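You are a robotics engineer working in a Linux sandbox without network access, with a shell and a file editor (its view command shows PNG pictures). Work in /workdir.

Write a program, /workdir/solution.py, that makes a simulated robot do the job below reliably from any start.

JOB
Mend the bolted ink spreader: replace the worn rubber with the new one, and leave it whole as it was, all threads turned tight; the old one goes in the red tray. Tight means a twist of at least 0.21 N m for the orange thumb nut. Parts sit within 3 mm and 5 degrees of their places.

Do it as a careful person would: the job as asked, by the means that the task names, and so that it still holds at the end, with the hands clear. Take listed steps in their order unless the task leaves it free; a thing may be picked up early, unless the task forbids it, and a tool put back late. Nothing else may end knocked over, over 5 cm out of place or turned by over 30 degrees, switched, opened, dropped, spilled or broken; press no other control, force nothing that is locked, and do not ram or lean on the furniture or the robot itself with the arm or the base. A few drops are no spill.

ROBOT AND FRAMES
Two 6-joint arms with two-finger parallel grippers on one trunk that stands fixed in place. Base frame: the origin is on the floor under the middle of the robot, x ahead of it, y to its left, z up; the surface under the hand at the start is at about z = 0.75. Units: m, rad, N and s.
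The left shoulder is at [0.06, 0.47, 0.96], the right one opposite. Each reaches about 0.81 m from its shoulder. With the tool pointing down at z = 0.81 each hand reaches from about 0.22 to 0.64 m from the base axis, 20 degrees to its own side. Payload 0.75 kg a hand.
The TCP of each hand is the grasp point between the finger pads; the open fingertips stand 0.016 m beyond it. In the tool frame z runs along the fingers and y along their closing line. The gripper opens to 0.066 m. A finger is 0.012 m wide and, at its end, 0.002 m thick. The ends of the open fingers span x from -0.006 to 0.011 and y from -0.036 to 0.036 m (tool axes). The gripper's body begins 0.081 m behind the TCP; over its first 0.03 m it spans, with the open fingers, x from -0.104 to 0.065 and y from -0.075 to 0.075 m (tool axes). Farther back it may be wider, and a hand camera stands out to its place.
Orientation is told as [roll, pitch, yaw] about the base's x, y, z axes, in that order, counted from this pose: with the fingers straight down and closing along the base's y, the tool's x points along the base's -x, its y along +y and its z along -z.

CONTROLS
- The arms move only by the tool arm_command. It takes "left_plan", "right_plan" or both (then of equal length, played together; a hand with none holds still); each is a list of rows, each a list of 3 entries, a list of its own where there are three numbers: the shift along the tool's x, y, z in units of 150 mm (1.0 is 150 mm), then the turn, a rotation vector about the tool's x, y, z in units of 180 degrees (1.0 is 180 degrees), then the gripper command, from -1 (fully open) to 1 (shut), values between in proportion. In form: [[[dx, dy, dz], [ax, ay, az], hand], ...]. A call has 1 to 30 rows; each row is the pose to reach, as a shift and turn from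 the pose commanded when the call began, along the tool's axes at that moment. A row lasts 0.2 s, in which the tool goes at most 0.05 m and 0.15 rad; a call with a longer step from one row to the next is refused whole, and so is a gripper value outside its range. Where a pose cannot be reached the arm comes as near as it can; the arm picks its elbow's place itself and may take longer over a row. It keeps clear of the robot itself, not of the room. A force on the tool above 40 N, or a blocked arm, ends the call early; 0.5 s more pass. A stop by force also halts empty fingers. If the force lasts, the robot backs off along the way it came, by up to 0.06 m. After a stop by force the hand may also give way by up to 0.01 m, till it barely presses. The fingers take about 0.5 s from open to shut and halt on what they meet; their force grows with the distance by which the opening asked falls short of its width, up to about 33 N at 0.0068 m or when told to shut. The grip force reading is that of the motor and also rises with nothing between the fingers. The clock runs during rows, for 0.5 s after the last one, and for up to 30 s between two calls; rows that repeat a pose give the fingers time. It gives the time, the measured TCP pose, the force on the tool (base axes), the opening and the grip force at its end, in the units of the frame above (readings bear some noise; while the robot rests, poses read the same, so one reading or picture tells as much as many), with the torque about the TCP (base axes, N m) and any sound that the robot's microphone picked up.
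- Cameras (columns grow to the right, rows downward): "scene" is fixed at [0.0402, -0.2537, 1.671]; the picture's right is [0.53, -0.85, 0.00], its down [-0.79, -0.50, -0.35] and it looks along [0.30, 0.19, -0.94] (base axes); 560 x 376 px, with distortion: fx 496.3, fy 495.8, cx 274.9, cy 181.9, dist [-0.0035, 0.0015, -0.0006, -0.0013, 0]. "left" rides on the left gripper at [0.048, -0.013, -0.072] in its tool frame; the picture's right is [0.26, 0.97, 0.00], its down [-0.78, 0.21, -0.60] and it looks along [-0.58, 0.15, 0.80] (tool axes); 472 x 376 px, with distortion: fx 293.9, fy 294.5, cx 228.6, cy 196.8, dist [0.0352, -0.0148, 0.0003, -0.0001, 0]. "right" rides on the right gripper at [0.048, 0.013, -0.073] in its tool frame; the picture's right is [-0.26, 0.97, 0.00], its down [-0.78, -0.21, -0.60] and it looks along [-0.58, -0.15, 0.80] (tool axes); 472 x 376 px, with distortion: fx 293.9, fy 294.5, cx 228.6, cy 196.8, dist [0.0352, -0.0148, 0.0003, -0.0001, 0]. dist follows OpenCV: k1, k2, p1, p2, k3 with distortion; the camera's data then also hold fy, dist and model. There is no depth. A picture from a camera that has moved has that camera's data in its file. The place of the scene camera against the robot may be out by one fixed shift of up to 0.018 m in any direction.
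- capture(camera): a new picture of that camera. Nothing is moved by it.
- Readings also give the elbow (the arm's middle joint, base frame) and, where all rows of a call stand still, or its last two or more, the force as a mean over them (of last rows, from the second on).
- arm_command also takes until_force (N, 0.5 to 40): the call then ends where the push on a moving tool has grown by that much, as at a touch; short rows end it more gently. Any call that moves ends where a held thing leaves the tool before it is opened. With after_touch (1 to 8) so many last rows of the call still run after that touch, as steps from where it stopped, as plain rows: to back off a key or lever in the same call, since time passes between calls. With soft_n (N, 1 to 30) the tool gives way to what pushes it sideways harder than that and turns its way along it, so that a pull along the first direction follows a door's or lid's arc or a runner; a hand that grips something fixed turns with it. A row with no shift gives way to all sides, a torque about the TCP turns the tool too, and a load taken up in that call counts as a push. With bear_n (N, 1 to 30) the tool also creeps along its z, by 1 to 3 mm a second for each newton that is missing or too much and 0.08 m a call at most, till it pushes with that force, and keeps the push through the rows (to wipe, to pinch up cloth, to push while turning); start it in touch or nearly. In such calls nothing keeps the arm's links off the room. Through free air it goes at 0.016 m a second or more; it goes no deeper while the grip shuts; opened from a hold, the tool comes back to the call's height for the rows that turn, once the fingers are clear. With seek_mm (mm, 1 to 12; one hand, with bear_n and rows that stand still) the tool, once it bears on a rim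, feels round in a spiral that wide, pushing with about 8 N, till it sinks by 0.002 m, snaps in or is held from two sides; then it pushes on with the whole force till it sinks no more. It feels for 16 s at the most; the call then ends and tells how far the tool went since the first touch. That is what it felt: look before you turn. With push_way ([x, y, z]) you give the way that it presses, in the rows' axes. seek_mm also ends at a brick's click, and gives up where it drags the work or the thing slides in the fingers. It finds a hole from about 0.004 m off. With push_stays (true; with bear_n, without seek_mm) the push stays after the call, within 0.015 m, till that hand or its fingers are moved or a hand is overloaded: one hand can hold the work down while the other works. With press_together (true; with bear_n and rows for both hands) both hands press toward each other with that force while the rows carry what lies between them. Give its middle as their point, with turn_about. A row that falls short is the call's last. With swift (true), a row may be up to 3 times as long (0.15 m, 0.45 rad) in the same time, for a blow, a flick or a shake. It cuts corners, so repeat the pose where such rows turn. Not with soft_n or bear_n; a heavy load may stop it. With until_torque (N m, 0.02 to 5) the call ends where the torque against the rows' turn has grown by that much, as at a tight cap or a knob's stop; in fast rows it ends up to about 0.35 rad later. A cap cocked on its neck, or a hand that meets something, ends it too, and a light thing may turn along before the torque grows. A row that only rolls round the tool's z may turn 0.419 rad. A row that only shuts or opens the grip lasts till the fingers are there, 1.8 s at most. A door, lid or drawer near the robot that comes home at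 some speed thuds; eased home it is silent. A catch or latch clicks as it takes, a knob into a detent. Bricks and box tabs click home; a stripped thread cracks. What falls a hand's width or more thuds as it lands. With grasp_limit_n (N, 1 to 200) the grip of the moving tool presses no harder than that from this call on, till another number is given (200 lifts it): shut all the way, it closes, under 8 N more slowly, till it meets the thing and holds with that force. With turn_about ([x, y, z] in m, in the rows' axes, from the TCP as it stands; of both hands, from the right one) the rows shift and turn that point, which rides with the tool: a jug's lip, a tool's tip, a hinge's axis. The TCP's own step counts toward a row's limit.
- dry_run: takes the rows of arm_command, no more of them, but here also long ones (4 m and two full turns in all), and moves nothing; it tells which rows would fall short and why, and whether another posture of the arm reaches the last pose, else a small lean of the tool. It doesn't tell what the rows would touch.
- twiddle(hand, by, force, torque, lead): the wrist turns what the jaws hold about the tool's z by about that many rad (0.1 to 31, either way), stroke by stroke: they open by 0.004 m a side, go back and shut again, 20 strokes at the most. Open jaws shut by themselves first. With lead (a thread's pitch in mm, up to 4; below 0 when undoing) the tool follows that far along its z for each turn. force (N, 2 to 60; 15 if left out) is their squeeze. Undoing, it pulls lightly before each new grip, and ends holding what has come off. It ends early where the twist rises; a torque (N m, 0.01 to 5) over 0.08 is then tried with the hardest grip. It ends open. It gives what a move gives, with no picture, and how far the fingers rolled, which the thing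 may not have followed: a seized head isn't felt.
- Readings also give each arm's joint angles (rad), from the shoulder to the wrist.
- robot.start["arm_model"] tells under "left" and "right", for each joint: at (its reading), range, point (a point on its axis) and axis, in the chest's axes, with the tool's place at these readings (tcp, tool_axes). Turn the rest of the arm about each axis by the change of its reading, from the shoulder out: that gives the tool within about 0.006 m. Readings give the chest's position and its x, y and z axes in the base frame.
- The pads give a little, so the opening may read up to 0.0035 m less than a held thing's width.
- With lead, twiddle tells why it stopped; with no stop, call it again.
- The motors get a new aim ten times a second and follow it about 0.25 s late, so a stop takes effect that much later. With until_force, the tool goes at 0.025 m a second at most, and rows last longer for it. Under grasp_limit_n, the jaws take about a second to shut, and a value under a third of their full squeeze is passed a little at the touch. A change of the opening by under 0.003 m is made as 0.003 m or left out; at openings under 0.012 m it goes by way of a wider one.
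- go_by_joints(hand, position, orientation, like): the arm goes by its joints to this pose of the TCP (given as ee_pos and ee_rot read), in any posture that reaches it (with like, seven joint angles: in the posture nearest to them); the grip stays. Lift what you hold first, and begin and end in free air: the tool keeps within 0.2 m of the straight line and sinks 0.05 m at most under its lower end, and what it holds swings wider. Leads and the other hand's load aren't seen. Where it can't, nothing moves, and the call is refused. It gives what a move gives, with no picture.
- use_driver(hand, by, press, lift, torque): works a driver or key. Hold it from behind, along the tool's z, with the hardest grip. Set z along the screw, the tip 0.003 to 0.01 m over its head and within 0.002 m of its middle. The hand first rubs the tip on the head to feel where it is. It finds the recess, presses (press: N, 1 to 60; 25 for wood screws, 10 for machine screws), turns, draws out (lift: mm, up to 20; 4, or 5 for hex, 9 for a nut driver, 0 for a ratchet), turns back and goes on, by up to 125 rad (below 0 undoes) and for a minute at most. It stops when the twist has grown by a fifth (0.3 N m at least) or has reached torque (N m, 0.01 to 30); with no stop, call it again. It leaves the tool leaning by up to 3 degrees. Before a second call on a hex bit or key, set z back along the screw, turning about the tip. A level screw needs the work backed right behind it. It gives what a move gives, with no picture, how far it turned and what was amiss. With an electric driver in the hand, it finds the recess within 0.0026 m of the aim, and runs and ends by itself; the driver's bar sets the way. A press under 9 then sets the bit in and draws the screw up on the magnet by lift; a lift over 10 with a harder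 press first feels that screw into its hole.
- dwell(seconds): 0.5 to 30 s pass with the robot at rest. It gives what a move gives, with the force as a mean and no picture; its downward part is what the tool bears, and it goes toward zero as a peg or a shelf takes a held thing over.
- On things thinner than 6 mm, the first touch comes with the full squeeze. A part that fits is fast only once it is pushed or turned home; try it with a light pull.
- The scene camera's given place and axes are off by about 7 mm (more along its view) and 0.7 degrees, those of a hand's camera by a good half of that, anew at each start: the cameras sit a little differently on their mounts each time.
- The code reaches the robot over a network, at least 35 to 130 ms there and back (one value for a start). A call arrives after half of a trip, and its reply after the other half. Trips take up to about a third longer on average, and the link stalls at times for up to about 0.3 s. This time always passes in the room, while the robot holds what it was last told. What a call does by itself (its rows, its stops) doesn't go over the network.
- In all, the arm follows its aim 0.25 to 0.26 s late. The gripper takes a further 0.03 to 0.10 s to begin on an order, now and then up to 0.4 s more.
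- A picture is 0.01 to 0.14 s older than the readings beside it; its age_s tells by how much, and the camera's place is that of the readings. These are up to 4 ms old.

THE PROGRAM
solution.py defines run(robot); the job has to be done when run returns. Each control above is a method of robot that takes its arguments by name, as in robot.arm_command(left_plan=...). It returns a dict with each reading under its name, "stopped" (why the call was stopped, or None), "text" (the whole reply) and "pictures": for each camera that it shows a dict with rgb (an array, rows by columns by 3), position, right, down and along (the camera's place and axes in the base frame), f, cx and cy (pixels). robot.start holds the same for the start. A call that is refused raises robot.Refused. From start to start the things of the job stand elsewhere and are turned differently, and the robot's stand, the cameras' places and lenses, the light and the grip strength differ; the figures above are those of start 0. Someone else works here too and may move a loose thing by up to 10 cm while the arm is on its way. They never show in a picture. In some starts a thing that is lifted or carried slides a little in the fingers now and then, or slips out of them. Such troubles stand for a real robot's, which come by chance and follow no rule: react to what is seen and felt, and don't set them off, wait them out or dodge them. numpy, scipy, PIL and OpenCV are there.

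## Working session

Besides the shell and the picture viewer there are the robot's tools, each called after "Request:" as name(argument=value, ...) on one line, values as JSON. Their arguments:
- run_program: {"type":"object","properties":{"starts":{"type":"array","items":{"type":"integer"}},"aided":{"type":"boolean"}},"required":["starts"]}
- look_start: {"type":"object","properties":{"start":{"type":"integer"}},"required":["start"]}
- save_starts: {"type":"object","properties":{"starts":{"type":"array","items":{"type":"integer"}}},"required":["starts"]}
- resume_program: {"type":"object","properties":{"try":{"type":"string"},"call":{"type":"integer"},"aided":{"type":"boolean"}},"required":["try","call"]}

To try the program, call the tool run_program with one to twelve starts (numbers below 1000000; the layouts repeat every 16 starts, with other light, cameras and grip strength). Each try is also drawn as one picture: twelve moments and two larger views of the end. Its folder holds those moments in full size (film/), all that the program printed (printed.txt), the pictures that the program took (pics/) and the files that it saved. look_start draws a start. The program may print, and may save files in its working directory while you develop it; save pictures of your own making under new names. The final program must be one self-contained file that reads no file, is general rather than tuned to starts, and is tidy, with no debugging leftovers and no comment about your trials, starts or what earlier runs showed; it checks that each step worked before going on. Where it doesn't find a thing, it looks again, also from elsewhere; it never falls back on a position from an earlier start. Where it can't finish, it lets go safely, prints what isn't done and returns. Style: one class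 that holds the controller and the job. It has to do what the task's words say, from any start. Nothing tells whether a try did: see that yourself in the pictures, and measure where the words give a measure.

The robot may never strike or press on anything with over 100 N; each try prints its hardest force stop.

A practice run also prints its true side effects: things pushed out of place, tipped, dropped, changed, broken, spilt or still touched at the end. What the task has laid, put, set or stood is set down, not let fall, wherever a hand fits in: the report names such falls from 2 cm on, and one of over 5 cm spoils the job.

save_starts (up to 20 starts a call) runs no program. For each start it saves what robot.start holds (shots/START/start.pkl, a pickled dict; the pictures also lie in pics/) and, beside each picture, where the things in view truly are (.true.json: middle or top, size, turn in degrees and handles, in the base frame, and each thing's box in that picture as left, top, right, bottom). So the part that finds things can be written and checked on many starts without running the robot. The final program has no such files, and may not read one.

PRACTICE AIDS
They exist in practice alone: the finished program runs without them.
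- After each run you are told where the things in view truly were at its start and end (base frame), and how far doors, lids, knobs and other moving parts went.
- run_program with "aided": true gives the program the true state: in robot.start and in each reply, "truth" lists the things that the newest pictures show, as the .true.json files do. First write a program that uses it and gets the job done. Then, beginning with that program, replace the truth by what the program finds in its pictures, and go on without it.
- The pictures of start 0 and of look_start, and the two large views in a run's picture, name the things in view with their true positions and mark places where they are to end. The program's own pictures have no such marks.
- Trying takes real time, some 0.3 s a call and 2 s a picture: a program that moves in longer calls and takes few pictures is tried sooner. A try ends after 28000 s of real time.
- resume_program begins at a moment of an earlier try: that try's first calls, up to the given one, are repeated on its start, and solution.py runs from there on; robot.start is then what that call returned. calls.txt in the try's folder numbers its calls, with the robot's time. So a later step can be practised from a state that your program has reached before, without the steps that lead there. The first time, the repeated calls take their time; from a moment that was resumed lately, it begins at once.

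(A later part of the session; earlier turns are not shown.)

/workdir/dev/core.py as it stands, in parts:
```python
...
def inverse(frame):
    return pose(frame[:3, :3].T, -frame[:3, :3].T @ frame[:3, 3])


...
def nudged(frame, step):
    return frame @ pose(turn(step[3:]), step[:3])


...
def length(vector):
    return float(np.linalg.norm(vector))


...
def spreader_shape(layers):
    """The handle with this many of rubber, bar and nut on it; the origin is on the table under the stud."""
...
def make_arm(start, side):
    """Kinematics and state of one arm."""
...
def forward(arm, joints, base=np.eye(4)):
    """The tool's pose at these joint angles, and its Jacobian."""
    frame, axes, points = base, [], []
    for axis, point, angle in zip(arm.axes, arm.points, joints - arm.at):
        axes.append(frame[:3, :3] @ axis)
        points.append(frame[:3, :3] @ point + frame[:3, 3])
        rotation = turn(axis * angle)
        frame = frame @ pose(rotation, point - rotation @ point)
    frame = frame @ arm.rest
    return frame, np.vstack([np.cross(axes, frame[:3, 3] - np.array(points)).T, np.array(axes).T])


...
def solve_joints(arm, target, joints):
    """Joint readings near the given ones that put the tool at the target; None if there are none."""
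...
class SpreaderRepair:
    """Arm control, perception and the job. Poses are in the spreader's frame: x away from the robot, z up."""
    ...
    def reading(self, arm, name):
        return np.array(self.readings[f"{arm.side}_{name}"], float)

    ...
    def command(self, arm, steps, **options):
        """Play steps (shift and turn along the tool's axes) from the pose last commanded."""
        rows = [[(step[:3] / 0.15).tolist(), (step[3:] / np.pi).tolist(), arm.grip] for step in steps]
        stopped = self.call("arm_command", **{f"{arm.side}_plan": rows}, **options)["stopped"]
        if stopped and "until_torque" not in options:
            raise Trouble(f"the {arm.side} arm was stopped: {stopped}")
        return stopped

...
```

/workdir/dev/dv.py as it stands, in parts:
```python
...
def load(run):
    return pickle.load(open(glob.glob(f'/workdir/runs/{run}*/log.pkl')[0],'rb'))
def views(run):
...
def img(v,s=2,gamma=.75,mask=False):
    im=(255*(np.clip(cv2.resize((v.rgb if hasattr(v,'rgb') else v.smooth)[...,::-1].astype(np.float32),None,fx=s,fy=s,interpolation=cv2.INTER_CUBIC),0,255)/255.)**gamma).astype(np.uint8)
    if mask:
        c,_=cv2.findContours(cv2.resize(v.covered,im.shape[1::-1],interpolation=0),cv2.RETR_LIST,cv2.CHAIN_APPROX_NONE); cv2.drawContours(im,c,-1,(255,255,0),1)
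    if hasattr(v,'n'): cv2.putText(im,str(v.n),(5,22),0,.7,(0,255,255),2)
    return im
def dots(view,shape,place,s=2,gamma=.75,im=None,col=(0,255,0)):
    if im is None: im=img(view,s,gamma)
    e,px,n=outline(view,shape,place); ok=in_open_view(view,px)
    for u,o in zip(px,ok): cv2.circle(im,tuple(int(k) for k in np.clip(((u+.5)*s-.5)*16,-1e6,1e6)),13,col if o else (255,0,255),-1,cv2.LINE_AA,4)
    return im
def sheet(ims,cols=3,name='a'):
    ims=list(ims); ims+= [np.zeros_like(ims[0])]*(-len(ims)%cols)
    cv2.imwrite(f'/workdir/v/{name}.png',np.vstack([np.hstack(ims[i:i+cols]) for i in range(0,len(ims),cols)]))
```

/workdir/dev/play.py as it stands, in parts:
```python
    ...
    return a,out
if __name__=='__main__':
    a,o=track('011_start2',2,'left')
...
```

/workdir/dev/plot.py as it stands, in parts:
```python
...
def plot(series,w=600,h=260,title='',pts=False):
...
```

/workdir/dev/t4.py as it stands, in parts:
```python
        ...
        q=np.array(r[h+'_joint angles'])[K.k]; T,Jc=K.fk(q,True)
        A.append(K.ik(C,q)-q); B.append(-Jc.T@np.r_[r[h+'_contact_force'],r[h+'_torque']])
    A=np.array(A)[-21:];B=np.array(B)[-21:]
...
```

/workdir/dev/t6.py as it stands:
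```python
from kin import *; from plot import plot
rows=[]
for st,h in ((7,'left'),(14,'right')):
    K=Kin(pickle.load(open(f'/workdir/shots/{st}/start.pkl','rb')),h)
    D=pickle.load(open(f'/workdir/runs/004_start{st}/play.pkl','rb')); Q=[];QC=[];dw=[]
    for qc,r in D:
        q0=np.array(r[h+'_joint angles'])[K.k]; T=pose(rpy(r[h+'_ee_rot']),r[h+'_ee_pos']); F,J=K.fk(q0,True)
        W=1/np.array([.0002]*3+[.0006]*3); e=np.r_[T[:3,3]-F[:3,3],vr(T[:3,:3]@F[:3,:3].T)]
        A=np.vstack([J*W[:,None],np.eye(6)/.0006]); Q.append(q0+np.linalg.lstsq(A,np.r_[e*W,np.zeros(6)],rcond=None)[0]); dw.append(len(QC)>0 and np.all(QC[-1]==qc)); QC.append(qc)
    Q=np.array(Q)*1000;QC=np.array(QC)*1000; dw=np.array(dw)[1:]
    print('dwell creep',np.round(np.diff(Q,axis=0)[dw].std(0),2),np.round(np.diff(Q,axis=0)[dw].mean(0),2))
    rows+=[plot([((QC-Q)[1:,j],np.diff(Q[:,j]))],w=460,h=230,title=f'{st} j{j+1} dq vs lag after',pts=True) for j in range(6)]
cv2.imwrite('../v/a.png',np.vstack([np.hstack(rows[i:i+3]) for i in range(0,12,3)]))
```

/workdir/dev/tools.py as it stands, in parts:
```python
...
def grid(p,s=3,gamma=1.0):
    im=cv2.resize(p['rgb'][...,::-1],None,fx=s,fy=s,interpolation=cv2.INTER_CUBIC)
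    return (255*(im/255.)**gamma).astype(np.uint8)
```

```bash
cd /workdir/runs && grep -h "sight spreader" 016_start*/dev.txt | cut -c1-170
```

```text
[3 22s]   sight spreader 0.80 0.78 1.00 [ 7.14 -3.14 -3.95] [ 0.9  -1.32 -0.54] err [ 6.36 -3.96 -2.96] tilt 0
[5 28s]   sight spreader 0.86 0.86 1.00 [-2.98 -0.38  7.11] [-0.33  2.17  0.51] err [-1.75  0.09  6.21] tilt 0
[7 30s]   sight spreader 0.84 0.84 1.00 [0.02 1.14 0.68] [0.02 0.11 0.15] err [0.09 1.22 0.92] tilt 0
[10 39s]   sight spreader 0.92 0.85 0.96 [ 5.11 -2.84  0.99] [ 1.53 -0.39 -0.13] err [ 4.88 -3.8   1.49] tilt 0
[12 44s]   sight spreader 0.91 0.87 0.96 [ 0.68  1.16 -0.06] [ 0.27  0.5  -0.12] err [ 0.97  0.94 -0.03] tilt 0
[15 55s]   sight spreader 0.91 0.91 1.00 [-2.24  1.06  0.35] [ 0.3  -0.39 -0.04] err [-2.46  0.86  0.86] tilt 0
[53 135s]   sight spreader 0.92 0.42 1.00 [-0.29  0.62 -0.53] [-0.02  0.78  0.78] err [ 0.16  1.05 -0.66] tilt 0
[66 154s]   sight spreader NONE
[68 159s]   sight spreader 0.89 0.73 0.96 [-0.12 -0.25  0.4 ] [0.13 0.43 0.79] err [0.13 0.1  0.46] tilt 0
[95 196s]   sight spreader NONE
[97 202s]   sight spreader 0.83 0.64 0.96 [ 0.49 -0.54 -0.24] [ 0.2  -0.46  0.76] err [ 0.22 -0.24  0.31] tilt 0
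[128 254s]   sight spreader 0.91 0.91 1.00 [ 0.1  -0.47 -0.57] [0.06 0.15 0.55] err [ 0.19  0.79 -0.35] tilt 0
[150 289s]   sight spreader 0.83 0.31 1.00 [ 0.05  0.44 -0.08] [0.31 0.23 0.55] err [0.18 1.56 0.1 ] tilt 0
[175 324s]   sight spreader 0.75 0.65 1.00 [-0.03  0.04  0.52] [-0.23 -0.18  0.36] err [-0.13  0.37  0.92] tilt 0
[189 345s]   sight spreader NONE
[191 348s]   sight spreader 0.90 0.37 1.00 [0.8  1.7  0.38] [ 0.63 -0.57  0.74] err [0.46 1.73 0.99] tilt 0
[207 369s]   sight spreader 0.83 0.83 1.00 [ 0.33 -0.32 -1.13] [-0.7   0.55  0.74] err [-0.36 -0.52 -1.14] tilt 0
[222 390s]   sight spreader 0.78 0.54 1.00 [-0.33 -0.3  -1.42] [-0.95  0.69  0.75] err [-0.94 -0.34 -1.51] tilt 0
[306 529s]   sight spreader 0.79 0.64 1.00 [-0.    1.64  0.69] [ 0.15 -0.53 -0.01] err [-0.31  1.55  1.27] tilt 0
[3 16s]   sight spreader 0.89 0.89 1.00 [ 1.99 -2.1  -0.88] [-4.36  3.39  3.83] err [ 3.75  2.49 -2.65] tilt 0
[5 20s]   sight spreader 0.92 0.92 1.00 [ 1.45 -4.68  2.66] [0.22 0.7  0.05] err [ 1.86 -4.78  2.57] tilt 0
[7 24s]   sight spreader 0.87 0.87 1.00 [-2.05  0.54 -0.31] [ 0.05  0.04 -0.  ] err [-2.02  0.51 -0.04] tilt 0
[10 31s]   sight spreader 0.93 0.92 0.96 [ 8.38 -4.09 -0.28] [-1.01  2.95 -0.62] err [10.05 -3.86 -1.62] tilt 0
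[12 37s]   sight spreader 0.95 0.93 1.00 [-0.57  0.95  0.02] [ 0.2  -0.15 -0.07] err [-0.65  0.8   0.4 ] tilt 0
[15 47s]   sight spreader 0.94 0.91 0.83 [ 0.83 -0.22 -0.37] [ 0.08  0.01 -0.05] err [ 0.84 -0.3  -0.08] tilt 0
[54 132s]   sight spreader 0.91 0.47 0.92 [-1.11  0.2  -0.33] [-0.09  0.76  0.43] err [ 0.33  0.48 -0.44] tilt 0
[67 151s]   sight spreader 0.89 0.84 0.88 [-0.59 -0.5  -0.35] [0.68 0.27 0.14] err [ 0.57 -0.82 -0.19] tilt 0
[94 195s]   sight spreader 0.89 0.86 1.00 [-0.28 -0.42  0.13] [-0.09 -0.14  0.49] err [-0.36  0.9   0.5 ] tilt 0
[129 248s]   sight spreader 0.88 0.88 1.00 [-0.34 -0.08  0.25] [ 0.03 -0.11  0.25] err [-0.4   0.04  0.61] tilt 0
[169 316s]   sight spreader 0.93 0.45 1.00 [-0.08 -0.16  1.09] [-0.22  0.22 -0.05] err [ 0.05 -0.06  1.27] tilt 0
[187 341s]   sight spreader 0.85 0.83 0.90 [ 1.99 -0.49 -0.4 ] [ 0.3  -1.59 -0.37] err [ 0.06 -0.86  0.75] tilt 0
[202 361s]   sight spreader 0.89 0.42 1.00 [2.24 0.56 0.62] [ 0.38 -1.74 -0.19] err [0.21 0.24 1.85] tilt 0
[217 382s]   sight spreader 0.88 0.76 0.88 [ 1.09  0.02 -0.62] [ 0.29  0.65 -0.21] err [ 0.47 -0.26 -0.68] tilt 0
[228 397s]   sight spreader 0.83 0.50 1.00 [ 0.07  0.51 -1.13] [ 0.25  0.64 -0.24] err [-0.57  0.24 -1.18] tilt 0
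[263 448s]   sight spreader 0.83 0.51 1.00 [-0.12  0.32 -1.04] [ 0.28  0.65 -0.1 ] err [ 0.26  0.11 -1.09] tilt 0
[339 579s]   sight spreader 0.92 0.84 1.00 [0.82 0.53 0.52] [ 0.02 -0.64 -0.85] err [0.44 0.06 1.17] tilt 0
[3 14s]   sight spreader 0.90 0.79 0.97 [-2.42 17.18  1.34] [ 0.77  0.43 -2.67] err [-2.22 15.28  1.39] tilt 0
[5 18s]   sight spreader 0.93 0.93 0.88 [ 1.33  0.39 -0.88] [ 0.34 -0.27  0.08] err [ 1.17  0.24 -0.44] tilt 0
[7 24s]   sight spreader 0.88 0.88 1.00 [ 0.72  2.17 -0.36] [-0.53  0.04 -0.5 ] err [ 0.74  2.21 -0.08] tilt 0
[10 34s]   sight spreader 0.94 0.84 1.00 [-1.03  1.04  1.49] [-2.74 -1.59 -1.81] err [-1.96  1.69  2.63] tilt 0
[12 39s]   sight spreader 0.92 0.88 1.00 [ 0.99 -1.19  0.22] [0.07 0.1  0.1 ] err [ 1.05 -1.17  0.47] tilt 0
[15 47s]   sight spreader 0.90 0.83 1.00 [-0.35 -0.17  0.72] [0.34 0.06 0.08] err [-0.31 -0.33  0.99] tilt 0
[61 140s]   sight spreader 0.76 0.38 0.58 [-1.36  0.89 -1.61] [-0.23  1.27  0.94] err [-0.64  1.54 -2.  ] tilt 0
[74 160s]   sight spreader 0.89 0.74 1.00 [-0.05  0.04  0.58] [ 0.28 -0.42  0.91] err [-0.3   0.37  1.11] tilt 0
[104 202s]   sight spreader 0.81 0.71 0.89 [ 1.12 -0.02  0.84] [-0.76 -1.55  0.12] err [0.21 0.49 1.97] tilt 0
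[159 308s]   sight spreader 0.91 0.89 0.89 [ 0.31  0.49 -0.66] [-0.04  0.16 -0.01] err [ 0.41  0.51 -0.45] tilt 0
[174 337s]   sight spreader 0.87 0.19 1.00 [-0.86 -0.8   2.33] [-0.22  0.11 -0.02] err [-0.79 -0.68  2.57] tilt 0
[188 356s]   sight spreader NONE
[190 358s]   sight spreader NONE
[192 361s]   sight spreader 0.96 0.35 1.00 [-0.64  0.1   1.76] [-0.05  0.03 -0.26] err [-0.63 -0.01  2.04] tilt 0
[213 393s]   sight spreader 0.78 0.68 1.00 [1.06 0.35 0.06] [-0.33 -2.23 -0.27] err [-0.26  0.4   1.54] tilt 0
[215 398s]   sight spreader 0.81 0.72 1.00 [1.69 0.14 0.11] [ 0.43 -2.49 -0.09] err [ 0.21 -0.16  1.72] tilt 0
[231 431s]   sight spreader NONE
[233 435s]   sight spreader 0.82 0.79 1.00 [-0.29  2.28 -0.41] [-0.03 -0.29  0.01] err [0.54 1.31 0.04] tilt 0
[263 479s]   sight spreader 0.79 0.36 1.00 [-0.48  1.04  0.33] [-0.31 -1.18 -0.14] err [-0.17  0.15  1.26] tilt 0
[285 509s]   sight spreader 0.86 0.74 1.00 [0.93 0.82 0.09] [-0.31 -2.46  0.09] err [0.47 0.05 1.69] tilt 0
[287 514s]   sight spreader NONE
[290 523s]   sight spreader 0.86 0.76 1.00 [ 2.46 -0.35  1.33] [-0.87 -2.66 -0.06] err [ 1.88 -0.87  3.02] tilt 0
[301 550s]   sight spreader 0.80 0.80 1.00 [-0.57 -0.7  -0.17] [-0.52 -0.64  0.54] err [-0.94 -0.1   0.47] tilt 0
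[316 571s]   sight spreader 0.85 0.62 1.00 [ 0.64 -0.17 -0.65] [-0.67 -1.85  0.95] err [-0.47  0.73  0.63] tilt 0
[397 713s]   sight spreader 0.84 0.72 1.00 [-0.94  1.05 -0.02] [-0.37 -0.34 -0.46] err [-1.14  1.01  0.47] tilt 0
[3 19s]   sight spreader 0.88 0.86 1.00 [ -3.99 -21.31   2.71] [-2.04 -0.15 -0.81] err [ -4.08 -20.56   3.08] tilt 0
[5 23s]   sight spreader 0.90 0.90 1.00 [-0.32  0.57  1.99] [-0.19  0.35 -0.  ] err [-0.12  0.68  2.11] tilt 0
[7 26s]   sight spreader 0.89 0.89 1.00 [-0.91  1.21  0.01] [-0.12 -0.07 -0.03] err [-0.95  1.26  0.35] tilt 0
[10 33s]   sight spreader 0.91 0.87 1.00 [  4.3  -16.04  -1.97] [-1.34 -1.07 -1.18] err [  3.67 -15.89  -1.09] tilt 0
[12 39s]   sight spreader 0.94 0.91 1.00 [-1.82  1.15 -0.01] [ 0.14 -0.21 -0.07] err [-1.94  1.04  0.41] tilt 0
[15 49s]   sight spreader 0.94 0.90 1.00 [0.16 0.1  0.09] [ 0.05  0.42 -0.09] err [0.41 0.02 0.16] tilt 0
[55 136s]   sight spreader 0.91 0.46 1.00 [-0.16  0.16 -0.58] [0.02 0.58 0.15] err [ 0.18  0.22 -0.59] tilt 0
[67 156s]   sight spreader 0.90 0.85 1.00 [ 0.25  0.58 -0.29] [0.05 0.25 0.23] err [ 0.4   0.68 -0.13] tilt 0
[93 198s]   sight spreader 0.86 0.86 1.00 [ 0.23 -0.42 -0.51] [-0.26 -0.1   0.49] err [ 0.17 -0.01 -0.15] tilt 0
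[123 249s]   sight spreader 0.83 0.83 1.00 [-0.24 -0.92 -0.55] [-0.27  0.21  0.64] err [-0.12 -0.42 -0.37] tilt 0
[161 320s]   sight spreader 0.91 0.54 1.00 [ 0.26 -1.44  0.14] [-0.38 -0.01  0.49] err [ 0.25 -0.95  0.45] tilt 0
[184 353s]   sight spreader 0.74 0.72 0.90 [ 1.79  1.48 -0.34] [ 0.92 -1.62  0.23] err [0.83 0.07 0.82] tilt 0
[214 397s]   sight spreader 0.80 0.39 1.00 [ 2.    0.44 -0.01] [ 0.29 -2.33  0.26] err [ 0.62 -0.6   1.52] tilt 0
[228 417s]   sight spreader 0.81 0.72 0.96 [1.27 1.54 0.12] [ 0.48 -1.62  0.38] err [0.32 0.46 1.28] tilt 0
[244 439s]   sight spreader 0.76 0.52 0.88 [ 1.04  1.97 -0.83] [ 0.71 -1.1   0.13] err [0.4  0.62 0.06] tilt 0
[317 570s]   sight spreader 0.85 0.76 1.00 [ 1.44  0.5  -0.53] [-0.17 -1.62 -0.74] err [0.48 0.21 0.64] tilt 0
```

```bash
cd /workdir/dev && cat > t23.py <<'E'
from dv import *
ims=[]
for run,ns in (('016_start16',[(66,2),(95,1),(189,2)]),('016_start23',[(213,1),(285,2),(287,2)])):
    V=views(run)
    for n,l in ns:
        v=V[n]
        ims.append(dots(v,spreader_shape(l),inverse(v.camera),s=1.4,im=img(v,1.4,mask=True)))
sheet(ims,3,'a')
E
python3 t23.py
```

```text
(no output)
```

View /workdir/v/a.png

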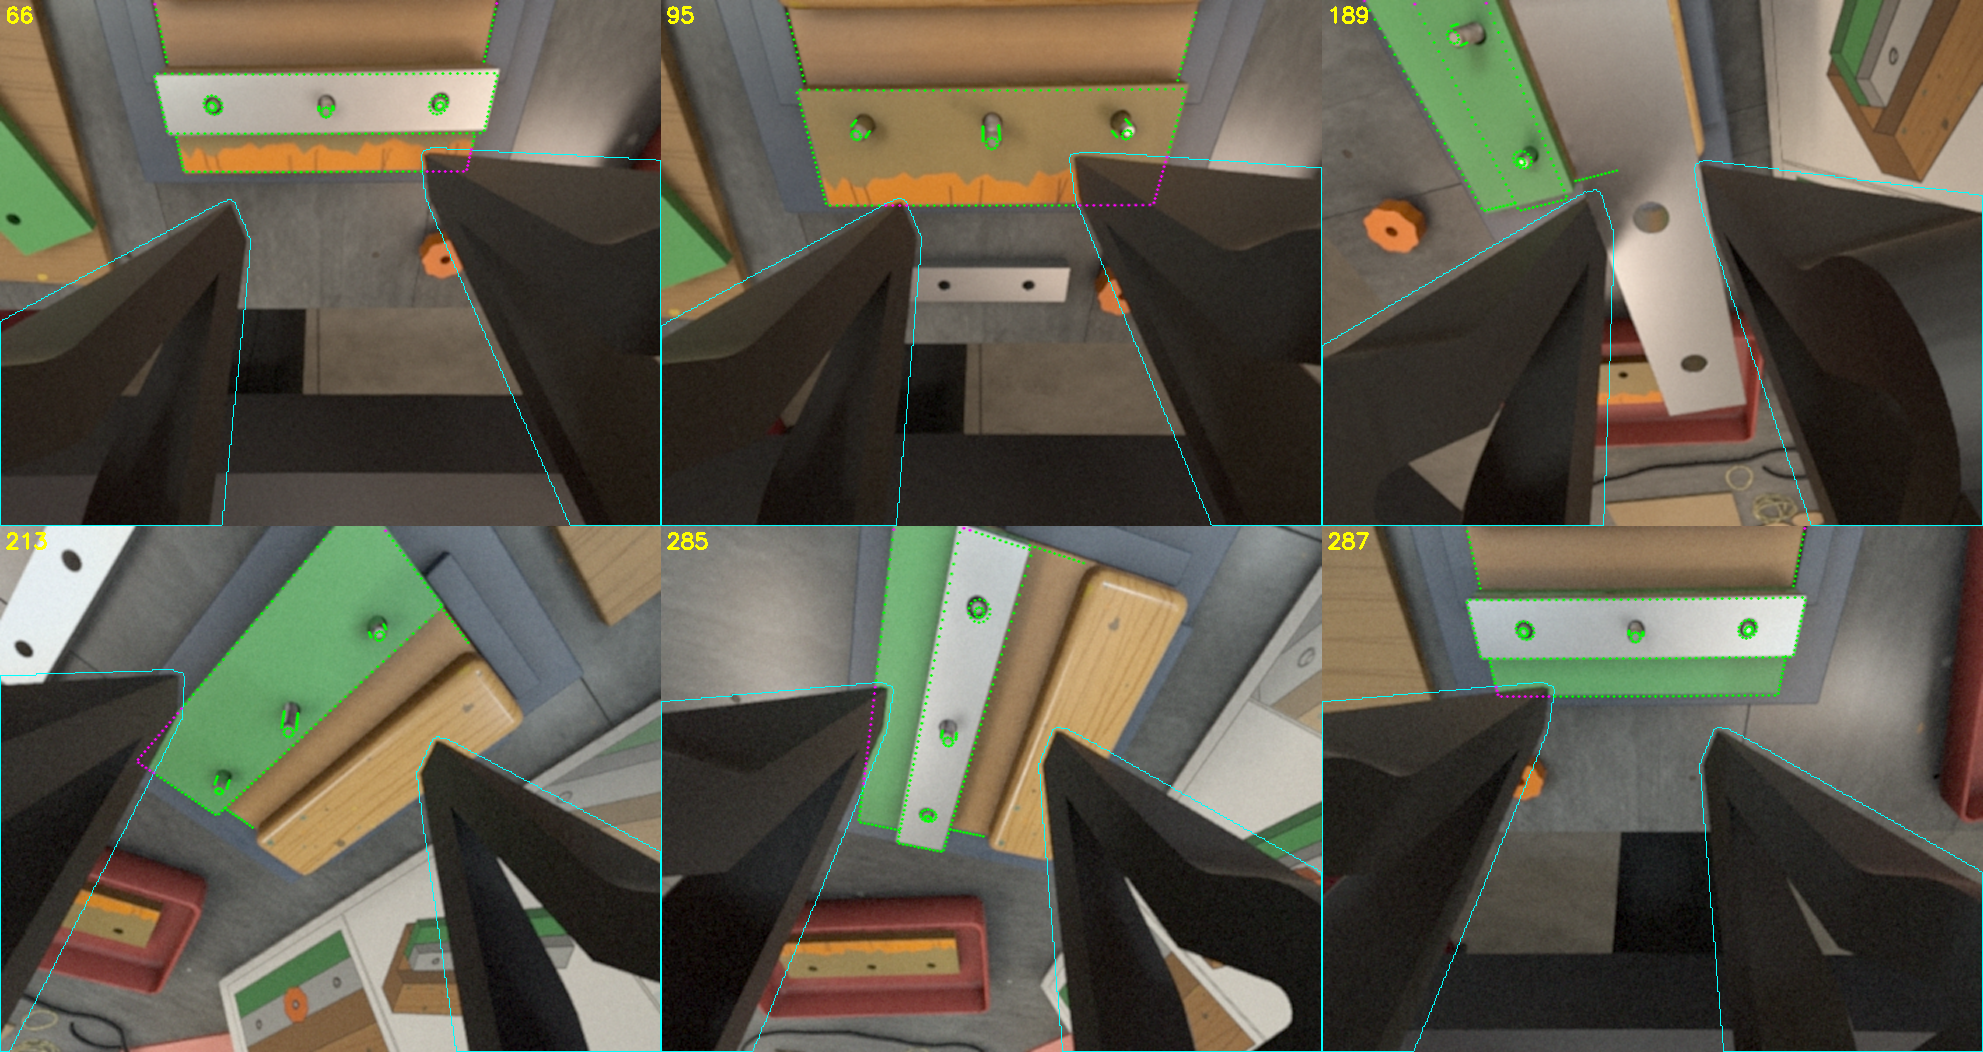

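```bash
cd /workdir/runs && for s in 16 21 23 30; do echo == $s; grep -B3 -A1 "trace" 016_start$s/dev.txt | grep -A4 -B2 "settle" | grep -v "^--" | cut -c1-150 | grep -v "sight\|shut\|held" ; done
```

```text
== 16
[48 127s] settle x0 r [-0.37  0.07 -0.97  0.95  0.    0.  ] q6 2.74 F [-2.7 -2.   0.3] M [ 0.07 -0.13  0.03] w 40.3 0.1
[50 132s] roll -5.50 None r [-0.08  0.89 68.  ] q6 -2.74 F [ 1.  -0.4  3.1] M [-0.11  0.05  0.02] w 25.5 12.1
[52 135s]    trace (-1.3 -0.3 -7.3) (-0.4 -1.2 -3.7)
[52 135s] creep [ 1.  1. 75.] None r [-0.45 -1.2  -3.67 -5.18  3.36  5.15] q6 -2.75 F [-1.1 -1.  -1.2] M [ 0.07 -0.06  0.  ] w 25.5 13.2
[54 137s] creep [ 1. -0. 75.] None r [-1.38 -0.48 -1.31 -4.51  3.22 -0.78] q6 -2.75 F [-0.4  0.3 -1.9] M [-0.08  0.01  0.  ] w 25.5 12.9
[74 167s] settle x1 r [ 0.4  -0.17 -0.33  0.02 -1.78  0.96] q6 -0.75 F [ 1.6  2.3 -0.7] M [-0.1   0.02  0.01] w 40.3 0.1
[83 178s]    trace (-1.3 -0.8 -21.7) (-0.6 -0.2 -18.0) (-0.3 -0.6 -13.8) (-0.1 -0.3 -11.4) (-0.3 -0.1 -5.8) (-0.0 0.2 -3.5) (0.6 0.5 -0.4)
[83 178s] creep [ 1.  2. 74.] None r [ 0.56  0.49 -0.42  1.68 -2.31 -0.75] q6 -0.75 F [ 2.7  3.4 -1.7] M [-0.01  0.    0.03] w 23.5 33.1
[104 216s] settle x0 r [ 0.34  0.49  0.54  0.48 -1.54 -1.74] q6 -0.74 F [ 0.2  0.4 -0.4] M [ 0.05  0.   -0.02] w 61.6 0.1
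[115 230s]    trace (-0.9 -0.1 -31.0) (-0.4 -0.5 -26.3) (0.6 0.6 -21.0) (-0.2 0.2 -17.0) (0.2 -0.4 -12.8) (-0.1 -0.8 -11.3) (-0.4 0.2 -7.5) (0.9 0.3 -
[115 230s] creep [-10.   3.  74.] None r [-0.15 -0.52  0.13 -1.3  -0.45  0.48] q6 -0.74 F [-0.9 -0.1 -1.6] M [ 0.04 -0.06  0.01] w 43.7 32.6
[151 291s] move [-11.   0.  87.] r [-1.14 -0.17 -2.63  0.7   5.98 -1.18] q6 2.46 F [ 2.   1.1 -0.9] M [-0.11  0.04  0.  ] w 43.7 32.6
[152 293s] move [-11.   0.  81.] r [-0.25 -1.19  1.6  -1.69 -1.99 -2.02] q6 2.47 F [ 0.1  1.1 -0.7] M [ 0.05 -0.06 -0.04] w 43.7 32.3
[160 304s] settle x8 r [-0.49  0.22 -0.29  0.84  2.62 -1.79] q6 2.47 F [ 1.   1.  -1.3] M [ 0.04 -0.04  0.01] w 43.7 32.5
[170 318s]    trace (-0.0 -0.6 31.5) (-0.3 -1.1 27.9) (0.2 -0.5 24.2) (0.2 -0.5 19.5) (-0.1 -0.2 16.7) (0.0 0.1 12.5) (0.2 -0.1 11.3) (-0.0 0.6 7.7) (
[170 318s] creep [-11.   0.  46.] None r [-0.   -0.16  1.33 -0.41 -0.19 -2.55] q6 2.47 F [0.6 1.2 3. ] M [-0.31  0.01 -0.02] w 43.7 32.2
[192 350s] move [ 0. -3. 82.] r [ 0.17  0.55  2.31 -0.19  3.95 -7.77] q6 2.39 F [-2.4 -2.3 -1.6] M [ 0.03 -0.11  0.03] w 23.5 33.3
[193 352s] move [ 0. -3. 76.] r [ 1.19  0.73 -0.48  1.63 -2.72 -1.24] q6 2.38 F [ 2.1  2.1 -1.3] M [ 0.01  0.06 -0.04] w 23.5 33.3
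[195 354s] settle x2 r [ 0.01 -0.37 -0.49 -1.95 -0.62  1.31] q6 2.38 F [ 0.1 -0.1 -2.2] M [ 0.11 -0.06 -0.04] w 23.5 32.7
[202 364s]    trace (-1.6 -1.0 22.5) (-1.1 0.0 18.4) (-0.7 -0.2 13.7) (0.4 0.2 10.8) (0.6 0.7 8.8) (0.6 0.8 2.7) (0.1 0.5 1.2)
[202 364s] creep [ 0. -3. 51.] None r [ 0.12  0.49  1.22  2.05 -4.67  2.3 ] q6 2.38 F [1.3 1.3 0.8] M [-0.07  0.08 -0.04] w 23.5 32.7
[223 393s] move [ 1.  0. 84.] r [ 0.71 -1.54 -0.73  2.14 -0.82  2.66] q6 2.38 F [ 0.2 -1.  -1.4] M [ 0.11 -0.05 -0.01] w 26.9 16.1
[224 394s] move [ 1.  0. 78.] r [-1.06  1.61  1.54  3.23 -2.62  1.87] q6 2.39 F [0.2 0.8 1. ] M [-0.11  0.02  0.02] w 26.9 15.9
[230 402s] settle x6 r [-0.24  0.06  0.22 -0.31 -1.4  -1.13] q6 2.39 F [-0.1 -0.5 -1. ] M [ 0.12 -0.06  0.  ] w 26.9 16.3
[233 406s]    trace (-0.1 0.3 9.2) (0.2 0.9 4.8) (0.3 1.0 3.5)
[233 406s] creep [ 1.  0. 66.] None r [ 0.32  1.03  3.46 -0.21 -1.61  0.84] q6 2.39 F [1.  1.2 6.2] M [-0.12  0.17 -0.03] w 26.9 16.1
== 21
[49 124s] settle x0 r [ 0.47  0.88 -1.39  4.53 -3.39 -0.  ] q6 2.74 F [-0.4 -1.7  0.2] M [ 0.07 -0.09  0.02] w 40.3 0.0
[51 130s] roll -5.50 None r [ 0.98  1.15 67.59] q6 -2.75 F [-0.1  0.1  3.8] M [-0.1   0.1  -0.04] w 25.6 12.5
[53 132s]    trace (-2.0 -1.2 -7.8) (-1.3 -1.5 -5.0)
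[53 132s] creep [ 2.  1. 75.] None r [-1.34 -1.45 -5.04 -9.25  4.09  5.31] q6 -2.75 F [-0.8 -1.5 -0.7] M [ 0.1  -0.08  0.02] w 25.6 12.4
[55 134s] creep [ 2. -0. 74.] None r [-0.27  0.77  1.54  3.48 -2.62 -0.38] q6 -2.75 F [ 1.2  1.8 -0.2] M [-0.07  0.09 -0.04] w 25.6 12.5
[74 169s] settle x1 r [ 0.58  0.17 -0.63 -0.31  0.06 -0.36] q6 2.36 F [ 2.5  3.  -0.2] M [-0.07  0.13  0.01] w 40.3 0.0
[82 180s]    trace (-1.1 0.1 -20.1) (-1.7 0.0 -16.6) (-0.8 0.8 -12.3) (-1.1 -0.3 -7.9) (-0.4 -0.7 -3.9) (-0.1 0.0 0.1)
[82 180s] creep [ 0. -4. 74.] None r [-0.1   0.04  0.06 -0.62  1.06  2.61] q6 2.36 F [ 1.3  0.9 -1.9] M [-0.06  0.04  0.03] w 23.8 33.2
[105 212s] settle x3 r [ 0.22 -0.83 -0.18 -3.25 -1.52 -2.21] q6 2.38 F [-2.1 -1.8 -0.1] M [ 0.01  0.04 -0.02] w 61.6 0.0
[116 226s]    trace (-0.5 0.2 -29.4) (-0.8 0.2 -26.5) (-0.1 0.2 -21.6) (-0.6 -0.1 -18.7) (-0.5 0.1 -15.4) (-0.2 -0.4 -9.4) (0.0 -0.4 -6.5) (-0.5 -0.2 
[116 226s] creep [-10.  -3.  74.] None r [-0.23 -0.26 -1.52 -2.04  2.72 -1.14] q6 2.38 F [ 1.6  1.6 -1.6] M [-0.11  0.02  0.05] w 43.6 33.1
[170 319s] move [-11.   2.  81.] r [ 0.07  0.65 -1.4  -2.46 -0.3   3.12] q6 -0.75 F [ 2.4  0.9 -1.2] M [-0.11  0.06  0.02] w 43.6 33.2
[171 320s] move [-11.   2.  75.] r [-0.17  1.1   0.98  4.3  -1.14  1.98] q6 -0.76 F [-1.2 -0.9 -1.4] M [ 0.1   0.   -0.02] w 43.6 32.9
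[172 322s] settle x1 r [-0.25  0.36  0.69  0.35 -0.36 -4.58] q6 -0.75 F [-2.2 -1.7 -1.4] M [ 0.06 -0.08  0.05] w 43.6 33.5
[182 336s]    trace (-0.2 1.0 30.7) (0.6 0.6 29.0) (-0.3 0.1 23.3) (0.6 0.7 18.0) (0.2 -0.1 17.4) (-0.0 -0.6 13.6) (0.4 -0.2 9.6) (0.1 -0.2 6.0) (0.3 
[182 336s] creep [-11.   2.  42.] None r [ 1.01  0.81  1.05  3.47 -4.44 -1.3 ] q6 -0.75 F [0.8 1.3 0. ] M [ 0.02 -0.13  0.03] w 43.6 32.6
[203 364s] move [-0.  4. 82.] r [-1.41 -0.55 -1.85 -3.96  6.73  2.23] q6 -0.75 F [ 0.5 -0.1 -1.3] M [ 0.03  0.04 -0.03] w 23.8 33.0
[204 365s] move [-0.  4. 76.] r [ 0.57  1.69  2.56  6.35 -2.4   2.  ] q6 -0.75 F [ 0.1  0.8 -0.6] M [-0.08  0.02  0.  ] w 23.8 33.2
[205 367s] settle x1 r [ 0.07 -0.05  0.14 -3.51 -0.13 -5.04] q6 -0.74 F [-1.6 -1.9 -1.4] M [ 0.07 -0.1  -0.01] w 23.8 32.5
[212 377s]    trace (-0.7 0.1 20.7) (-1.5 -0.3 16.8) (-0.8 -0.4 14.2) (-0.8 1.0 11.8) (0.0 1.0 7.9) (-0.2 -0.2 1.9) (-0.2 0.2 0.9)
[212 377s] creep [ 1.  4. 51.] None r [-0.24  0.23  0.9   0.09 -1.28 -0.45] q6 -0.74 F [0.2 0.9 0.3] M [-0.16  0.12  0.01] w 23.8 33.0
[229 400s] move [ 1. -0. 84.] r [-1.5   0.23  0.49 -2.59 -2.95  0.27] q6 -0.78 F [-2.9 -2.4  0.3] M [ 0.09 -0.05 -0.04] w 27.0 16.2
[230 401s] move [ 1. -0. 78.] r [ 0.42 -0.7  -1.42  0.01  3.    1.76] q6 -0.79 F [ 0.3 -0.2 -0.8] M [0.02 0.01 0.  ] w 27.0 15.8
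[232 404s] settle x2 r [ 0.35 -0.2  -0.49 -1.44  0.08 -0.03] q6 -0.78 F [-0.6 -1.3 -0.9] M [ 0.07 -0.09 -0.02] w 27.0 15.6
[235 408s]    trace (2.1 1.5 10.0) (1.5 1.2 7.4) (1.9 2.4 6.5)
[235 408s] creep [ 1. -0. 66.] None r [ 1.93  2.39  6.46 12.86 -9.79  0.95] q6 -0.78 F [2.2 1.7 7.7] M [-0.06  0.15 -0.01] w 27.0 15.7
[235 408s] TROUBLE the thumb nut does not go over the posts
[237 411s]    trace (-2.0 -0.9 -2.1)
[264 450s] move [ 1. -1. 84.] r [-1.04  1.91 -0.16 -1.9   1.83  6.03] q6 -0.79 F [-0.1  0.1 -0.6] M [ 0.03  0.02 -0.01] w 27.0 16.0
[265 452s] move [ 1. -1. 78.] r [ 1.55  0.75  2.4   5.28 -8.39  0.89] q6 -0.79 F [1.9 2.  0.5] M [-0.03  0.07  0.01] w 27.0 15.5
[266 453s] settle x1 r [ 0.45 -0.12 -0.02  1.72 -4.1   1.35] q6 -0.79 F [ 0.3  0.1 -0.6] M [ 0.01 -0.05  0.01] w 27.0 15.5
[269 458s]    trace (-1.0 -0.7 7.8) (0.4 0.6 4.6) (-0.1 0.7 3.1)
[269 458s] creep [ 1. -1. 66.] None r [-0.11  0.74  3.12  3.41 -4.19  3.05] q6 -0.79 F [-0.9 -0.3  4.4] M [-0.05 -0.08  0.1 ] w 27.0 16.0
== 23
[57 134s] settle x0 l [ 0.72 -0.28  1.41 -1.83 -2.78 -0.  ] q6 2.75 F [-1.6  1.8  0.6] M [0.07 0.02 0.01] w 40.5 0.1
[59 139s] roll -5.50 None l [-0.06 -0.68 70.44] q6 -2.75 F [-3.6  3.2 -0.9] M [-0.07 -0.07  0.02] w 25.2 12.7
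[60 140s]    trace (-0.2 -0.2 -1.0)
[60 140s] creep [ 1. -1. 75.] None l [-0.18 -0.24 -1.02 -0.25  0.56  5.08] q6 -2.75 F [ 1.9 -2.   0.3] M [ 0.08  0.07 -0.01] w 25.2 12.7
[62 142s] creep [ 2. -1. 77.] None l [-0.48 -0.27 -0.39 -0.77 -0.59  0.23] q6 -2.75 F [ 3.6 -4.4 -1.1] M [0.05 0.08 0.  ] w 25.2 12.9
[82 172s] settle x3 l [-0.01 -0.42 -1.24 -2.28 -0.94 -0.7 ] q6 -2.44 F [ 3.2 -3.4  4.3] M [ 0.03  0.19 -0.05] w 40.5 0.2
[91 183s]    trace (-1.0 1.8 -23.0) (-1.4 1.4 -20.5) (-0.4 1.0 -12.1) (0.8 -0.9 -7.9) (0.3 0.3 -9.6) (-0.1 0.6 -5.5) (0.0 0.6 -2.0)
[91 183s] creep [-0.  1. 74.] None l [ 0.03  0.65 -1.99  2.73  1.18  0.88] q6 -2.44 F [ 6.4 -6.6 -1.5] M [0.05 0.05 0.03] w 23.5 33.1
[131 264s] settle x1 r [ 0.05  0.57 -0.14  0.88 -1.71 -1.74] q6 -0.84 F [ 3.4  2.8 -0.2] M [-0.1   0.09  0.  ] w 61.9 0.1
[142 278s]    trace (-0.9 -1.0 -30.5) (-0.3 -1.0 -26.7) (-0.8 -0.6 -21.0) (0.2 -0.1 -17.7) (-0.6 -0.7 -17.1) (0.4 -1.3 -11.0) (1.0 0.6 -5.4) (-0.4 -0.
[142 278s] creep [-10.  -2.  76.] None r [ 0.14  0.3   2.02  2.65 -0.24  0.36] q6 -0.82 F [ 3.2  2.1 -1. ] M [-0.07  0.06  0.02] w 43.9 32.8
[175 339s] move [-12.   3.  81.] l [ 0.88 -0.21 -2.4   0.36 -0.26  5.5 ] q6 -2.44 F [ 4.1 -5.2 -0.7] M [0.03 0.05 0.01] w 43.9 32.9
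[176 340s] move [-12.   3.  75.] l [-0.86  1.98 -1.72  6.73  5.    0.42] q6 -2.43 F [-3.2  3.8 -1.5] M [-0.05 -0.1   0.01] w 43.9 32.9
[178 343s] settle x2 l [-0.07 -0.11 -1.1  -2.33 -0.24  0.47] q6 -2.44 F [ 5.1 -5.2 -1.1] M [ 0.05 -0.02  0.  ] w 43.9 33.4
[181 347s]    trace (0.3 0.0 33.9) (0.7 0.2 28.7) (1.7 -0.9 27.2)
[181 347s] creep [-12.   2.  43.] None l [ 1.7  -0.9  27.2  -5.37 -5.7   3.6 ] q6 -2.44 F [-5.2  5.4  5.1] M [-0.08 -0.01  0.01] w 43.9 32.5
[181 347s] TROUBLE the new rubber does not go over the posts
[184 351s]    trace (-0.2 -1.4 -3.1) (-1.0 0.4 -5.4)
[193 364s] move [-11.   3.  81.] l [ 3.69 -0.33  3.66 -7.05 -1.56  8.37] q6 -2.43 F [-0.9  1.3 -0.9] M [-0.02  0.03 -0.02] w 43.9 33.0
[194 365s] move [-11.   3.  75.] l [ 0.7  -0.79 -1.1  -1.15 -1.27 -5.4 ] q6 -2.43 F [ 2.7 -4.3 -1.3] M [ 0.04  0.07 -0.01] w 43.9 33.1
[199 372s] settle x5 l [ 0.01 -0.48  1.15 -1.25 -1.5  -2.2 ] q6 -2.43 F [-2.5  3.5 -0.5] M [ 0.06 -0.04 -0.01] w 43.9 32.4
[208 384s]    trace (0.1 -1.4 30.5) (-0.6 0.5 25.4) (1.2 -0.4 19.9) (0.0 0.2 19.1) (0.6 -0.3 15.3) (-0.1 0.3 12.5) (-0.3 0.7 6.5) (-0.7 0.0 1.6) (0.6 
[208 384s] creep [-12.   3.  43.] None l [ 0.59  0.03  1.32  0.22 -1.14 -2.82] q6 -2.43 F [-0.2  0.5  0.4] M [0.02 0.07 0.02] w 43.9 33.3
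[264 482s] move [-2.  0. 81.] l [-0.84  0.    2.37 -2.42  2.49 -3.21] q6 0.71 F [-1.8  2.7 -1.6] M [-0.07 -0.08 -0.02] w 23.5 33.1
[265 483s] move [-2.  0. 75.] l [-0.06 -0.8   0.9  -2.94  1.82 -1.83] q6 0.71 F [-4.5  5.  -1.8] M [-0.04 -0.04  0.  ] w 23.5 33.1
[273 494s] settle x8 l [ 0.78  0.99 -4.28  4.39 -5.36 -2.01] q6 0.70 F [ 1.7 -2.4 -2. ] M [-0.06 -0.06 -0.02] w 23.5 33.5
[280 504s]    trace (-1.0 1.1 20.5) (-0.7 0.5 17.9) (-0.5 -0.4 14.4) (-0.9 0.7 7.9) (-0.1 0.0 9.3) (0.3 -1.3 5.4) (0.2 -0.5 0.8)
[280 504s] creep [-1. -0. 50.] None l [ 0.19 -0.46  0.78 -4.73 -4.24  0.82] q6 0.70 F [1.2 0.  2.2] M [ 0.03 -0.01  0.03] w 23.5 33.0
[317 574s] move [-1. -0. 84.] l [-2.04 -1.64 -4.5   4.31  4.13 -6.06] q6 -0.12 F [-3.7  4.1 -1.6] M [-0.09 -0.07  0.01] w 27.2 13.1
[318 575s] move [-1. -0. 78.] l [ 0.72 -0.79 -1.05 -5.52 -3.03  1.52] q6 -0.12 F [ 2.5 -5.2 -1.5] M [0.06 0.02 0.01] w 27.2 12.4
[324 583s] settle x6 l [ 0.05 -0.13 -0.19 -0.75 -1.1   2.18] q6 -0.13 F [ 1.2 -0.8  0.9] M [0.07 0.06 0.  ] w 27.2 13.0
[327 588s]    trace (-0.5 0.3 5.7) (0.7 -0.9 6.2) (0.6 -0.9 2.7)
[327 588s] creep [-1. -0. 68.] None l [ 0.64 -0.87  2.69 -5.01 -2.68  2.83] q6 -0.13 F [-2.9  3.   1.4] M [-0.16 -0.01  0.02] w 27.2 13.1
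== 30
[50 128s] settle x2 r [-0.48 -0.09 -0.85 -3.   -0.61  0.53] q6 2.74 F [2.  1.7 0.3] M [-0.04  0.1  -0.01] w 40.3 0.1
[52 134s] roll -5.50 None r [-0.34 -0.49 68.31] q6 -2.76 F [-0.7 -2.5  4.9] M [-0.13  0.04 -0.04] w 25.6 12.9
[54 136s]    trace (-0.9 0.3 -6.1) (-0.2 1.2 -2.2)
[54 136s] creep [ 1. -0. 75.] None r [-0.22  1.15 -2.22 -2.8   3.69  0.16] q6 -2.76 F [ 0.   0.2 -1.4] M [ 0.01 -0.01  0.01] w 25.6 12.7
[73 172s] settle x0 r [-0.23  0.41 -0.16  1.95  6.01 -5.16] q6 2.41 F [-0.4 -1.4 -0.6] M [-0.01  0.06  0.  ] w 40.3 0.1
[81 182s]    trace (-0.1 1.1 -20.1) (-0.4 -0.2 -16.6) (-0.2 -0.3 -10.8) (-0.5 -1.1 -7.5) (-1.0 -0.5 -4.7) (-1.5 -0.9 -0.2)
[81 182s] creep [ 2. -2. 74.] None r [-1.49 -0.95 -0.17 -0.48  3.28  2.36] q6 2.40 F [-1.5 -0.9 -0.8] M [ 0.09 -0.09  0.  ] w 23.8 33.0
[100 213s] settle x0 r [ 0.02 -0.43  0.3  -0.29 -0.12 -0.58] q6 2.43 F [0.5 0.7 0.3] M [-0.07  0.02  0.  ] w 61.6 0.1
[111 227s]    trace (-1.8 -0.9 -30.4) (-0.8 -0.7 -24.9) (-0.3 -0.2 -21.2) (0.2 1.1 -17.0) (0.2 1.2 -14.1) (-0.1 0.1 -8.5) (-0.6 -0.8 -7.6) (-1.5 -0.9 
[111 227s] creep [-9. -4. 74.] None r [ 0.2  -0.48 -0.37 -1.89  2.41  0.25] q6 2.43 F [ 2.3  1.4 -1.1] M [-0.08  0.05 -0.05] w 43.6 33.2
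[162 323s] move [-11.   2.  81.] r [ 1.41  1.02  1.39  4.21 -0.65 -2.81] q6 -0.70 F [ 0.5 -0.2 -1.3] M [ 0.11 -0.01 -0.03] w 43.6 32.8
[163 324s] move [-11.   2.  75.] r [0.45 0.82 1.83 3.81 0.52 3.34] q6 -0.71 F [ 1.1  1.4 -1.5] M [ 0.05 -0.07 -0.01] w 43.6 32.6
[169 333s] settle x6 r [-0.21 -0.21  0.03 -1.67  1.72 -0.74] q6 -0.70 F [-1.6 -2.  -0.8] M [ 0.1  -0.06 -0.04] w 43.6 32.6
[179 347s]    trace (-0.0 0.3 29.2) (0.3 0.6 28.5) (-0.2 -0.2 24.8) (-0.2 -0.6 20.7) (0.4 0.7 17.2) (-0.0 1.1 13.6) (-0.3 -0.5 10.9) (-0.5 -0.2 7.1) (
[179 347s] creep [-11.   2.  41.] None r [ 0.89  1.49  1.68  4.45 -3.46  0.61] q6 -0.70 F [-0.2 -0.4  5.4] M [ 0.06 -0.14 -0.01] w 43.6 32.6
[215 400s] move [-1.  4. 82.] r [-1.53  1.16  0.89 -1.3   0.49 -4.97] q6 -0.66 F [-0.4  1.1 -2. ] M [0.13 0.   0.01] w 23.8 32.9
[216 401s] move [-1.  4. 76.] r [-0.08 -0.18  0.82  3.66 -4.    1.02] q6 -0.67 F [ 1.5  1.8 -0.8] M [-0.1   0.07 -0.02] w 23.8 33.4
[216 401s] settle x0 r [-0.08 -0.18  0.82  3.66 -4.    1.02] q6 -0.67 F [ 1.5  1.8 -0.8] M [-0.1   0.07 -0.02] w 23.8 33.4
[223 411s]    trace (-1.4 -0.8 22.7) (0.4 0.7 19.1) (0.7 0.6 16.3) (0.6 0.8 11.0) (-0.0 0.1 7.2) (-0.5 -0.2 3.4) (-0.1 -0.0 2.1)
[223 411s] creep [-0.  4. 50.] None r [-0.09 -0.02  2.13  2.9  -2.47  0.78] q6 -0.67 F [-2.3 -3.4  0.7] M [-0.02 -0.06 -0.03] w 23.8 33.3
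[245 441s] move [-1.  2. 84.] r [ 0.69  1.02 -1.77 -3.53  2.91 -3.37] q6 -0.85 F [ 2.1  1.2 -1. ] M [0.03 0.   0.  ] w 26.3 13.9
[246 442s] move [-1.  2. 78.] r [-0.18 -0.04 -0.14  1.69 -3.22  5.75] q6 -0.86 F [ 1.3  2.1 -0.4] M [-0.01  0.06 -0.04] w 26.3 14.0
[246 442s] settle x0 r [-0.18 -0.04 -0.14  1.69 -3.22  5.75] q6 -0.86 F [ 1.3  2.1 -0.4] M [-0.01  0.06 -0.04] w 26.3 14.0
[249 447s]    trace (0.6 -0.2 10.2) (-0.2 -1.3 5.0) (0.4 -1.0 3.1)
[249 447s] creep [-0.  2. 67.] None r [ 0.36 -1.03  3.06  2.66  1.26  1.85] q6 -0.86 F [-0.8 -0.1  2.3] M [-0.16  0.17 -0.03] w 26.3 13.4
```

```bash
cd /workdir/dev && cat > t24.py <<'E'
from dv import *
import pickle,sys
def collect(runs):
    rows=[]
    for run in runs:
        st=pickle.load(open(glob.glob('/workdir/shots/*/start.pkl')[0],'rb'))
        L=load(run); x=SpreaderRepair.__new__(SpreaderRepair); x.readings={}
        arms={s:make_arm(st,s) for s in ('left','right')}
        prev=None
        for n,c,k,r in L:
            if c=='arm_command' and prev is not None and len(k)==1 and not r['stopped']:
                side=list(k)[0][:-5]; a=arms[side]; P=k[side+'_plan']
                if len(P)>=4 and np.abs(P[-1][0]).max()>0:
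                    x.readings=prev; q0=x.reading(a,'joint angles')[a.used]; x.readings=r; q1=x.reading(a,'joint angles')[a.used]
                    a.base=np.eye(4); O=forward(a,q0)[0]
                    ik=lambda row,q: solve_joints(a,nudged(O,np.r_[np.array(row[0])*.15,np.array(row[1])*np.pi]),q)
                    qd=ik(P[-1],q1); ql=ik(P[-2],q1)
                    if qd is not None and ql is not None:
                        reach=length((forward(a,qd)[0][:3,3]-a.points[1])[:2])
                        rows.append((run,n,side,len(P)-3,reach,qd-q0,q1-qd,ql-qd,r[side+'_contact_force'],qd))
            if 'left_joint angles' in r: prev=r
    return rows
if __name__=='__main__':
    R=collect(['016_start16','016_start21','016_start23','016_start30'])
    pickle.dump(R,open('moves.pkl','wb'))
    import matplotlib; matplotlib.use('Agg'); import matplotlib.pyplot as plt
    fig,ax=plt.subplots(3,4,figsize=(19,12))
    for j in range(3):
        for c,(sel,name) in enumerate(((lambda r:r[3]<=2,'step'),(lambda r:r[3]>2,'ramp'))):
            S=[r for r in R if sel(r)]
            d=np.array([r[5][j] for r in S])*1e3; e=np.array([r[6][j] for r in S])*1e3; re=np.array([r[4] for r in S]); ld=np.array([r[7][j] for r in S])*1e3
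            sg=np.sign(ld)
            ax[j,2*c].scatter(np.clip(d,-40,40),e,c=re,s=12,cmap='jet'); ax[j,2*c].set_title(f'j{j+1} {name} err vs move'); ax[j,2*c].grid(); ax[j,2*c].set_ylim(-25,25)
            m=np.abs(d)>1.5
            ax[j,2*c+1].scatter(re[m],(np.abs(ld)-e*sg)[m],c=sg[m],s=12,cmap='coolwarm'); ax[j,2*c+1].set_title('needed lead vs reach'); ax[j,2*c+1].grid(); ax[j,2*c+1].set_ylim(-10,35)
    plt.tight_layout(); plt.savefig('/workdir/v/a.png',dpi=90)
E
python3 t24.py 2>&1 | tail -5; ls /workdir/shots | head -30 | tr '\n' ' '
```

```text
Traceback (most recent call last):
  File "/workdir/dev/t24.py", line 26, in <module>
    import matplotlib; matplotlib.use('Agg'); import matplotlib.pyplot as plt
    ^^^^^^^^^^^^^^^^^
ModuleNotFoundError: No module named 'matplotlib'
0 1 10 11 12 13 14 15 2 3 4 5 6 7 8 9 
```

```bash
cd /workdir/dev && cat plot.py
```

```text
import numpy as np, cv2
def plot(series,w=600,h=260,title='',pts=False):
    im=np.full((h,w,3),255,np.uint8); X=np.concatenate([s[0] for s in series]);Y=np.concatenate([s[1] for s in series])
    f=lambda x,y:np.c_[35+(np.asarray(x)-X.min())/(np.ptp(X)+1e-9)*(w-45),h-20-(np.asarray(y)-Y.min())/(np.ptp(Y)+1e-9)*(h-40)].astype(np.int32)
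    cv2.polylines(im,[f([X.min(),X.max()],[0,0])],False,(180,180,180));cv2.polylines(im,[f([0,0],[Y.min(),Y.max()])],False,(180,180,180))
    for s,c in zip(series,[(200,0,0),(0,0,220),(0,150,0),(150,0,150),(0,150,200),(0,0,0)]):
        P=f(s[0],s[1])
        if not pts: cv2.polylines(im,[P],False,c,1,cv2.LINE_AA)
        for p in P: cv2.circle(im,tuple(map(int,p)),2,c,-1)
    for t,p in (('%.1f'%Y.max(),(0,24)),('%.1f'%Y.min(),(0,h-18)),('%.1f'%X.min(),(30,h-4)),('%.1f'%X.max(),(w-45,h-4)),(title,(w//2-40,12))): cv2.putText(im,t,p,0,.4,(0,0,0))
    return im
```

```bash
cd /workdir/dev && python3 - <<'E'
s=open('t24.py').read()
s=s[:s.index("    import matplotlib")]+'''    from plot import plot
    ims=[]
    for j in range(3):
        for c,(sel,name) in enumerate(((lambda r:r[3]<=2,'step'),(lambda r:r[3]>2,'ramp'))):
            S=[r for r in R if sel(r)]
            d=np.array([r[5][j] for r in S])*1e3; e=np.array([r[6][j] for r in S])*1e3; re=np.array([r[4] for r in S]); ld=np.array([r[7][j] for r in S])*1e3
            sg=np.sign(ld); far=re>.5
            ims.append(plot([(np.clip(d,-40,40)[m],np.clip(e,-25,25)[m]) for m in (~far,far)],480,330,f'j{j+1} {name} err vs move',True))
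            m=np.abs(d)>1.5
            ims.append(plot([(re[k]*1000,np.clip(np.abs(ld)-e*sg,-10,40)[k]) for k in (m&(sg<0),m&(sg>0))],480,330,'needed lead vs reach',True))
    sheet(ims,4,'a')
'''
open('t24.py','w').write(s)
E
python3 t24.py
```

```text
(no output)
```

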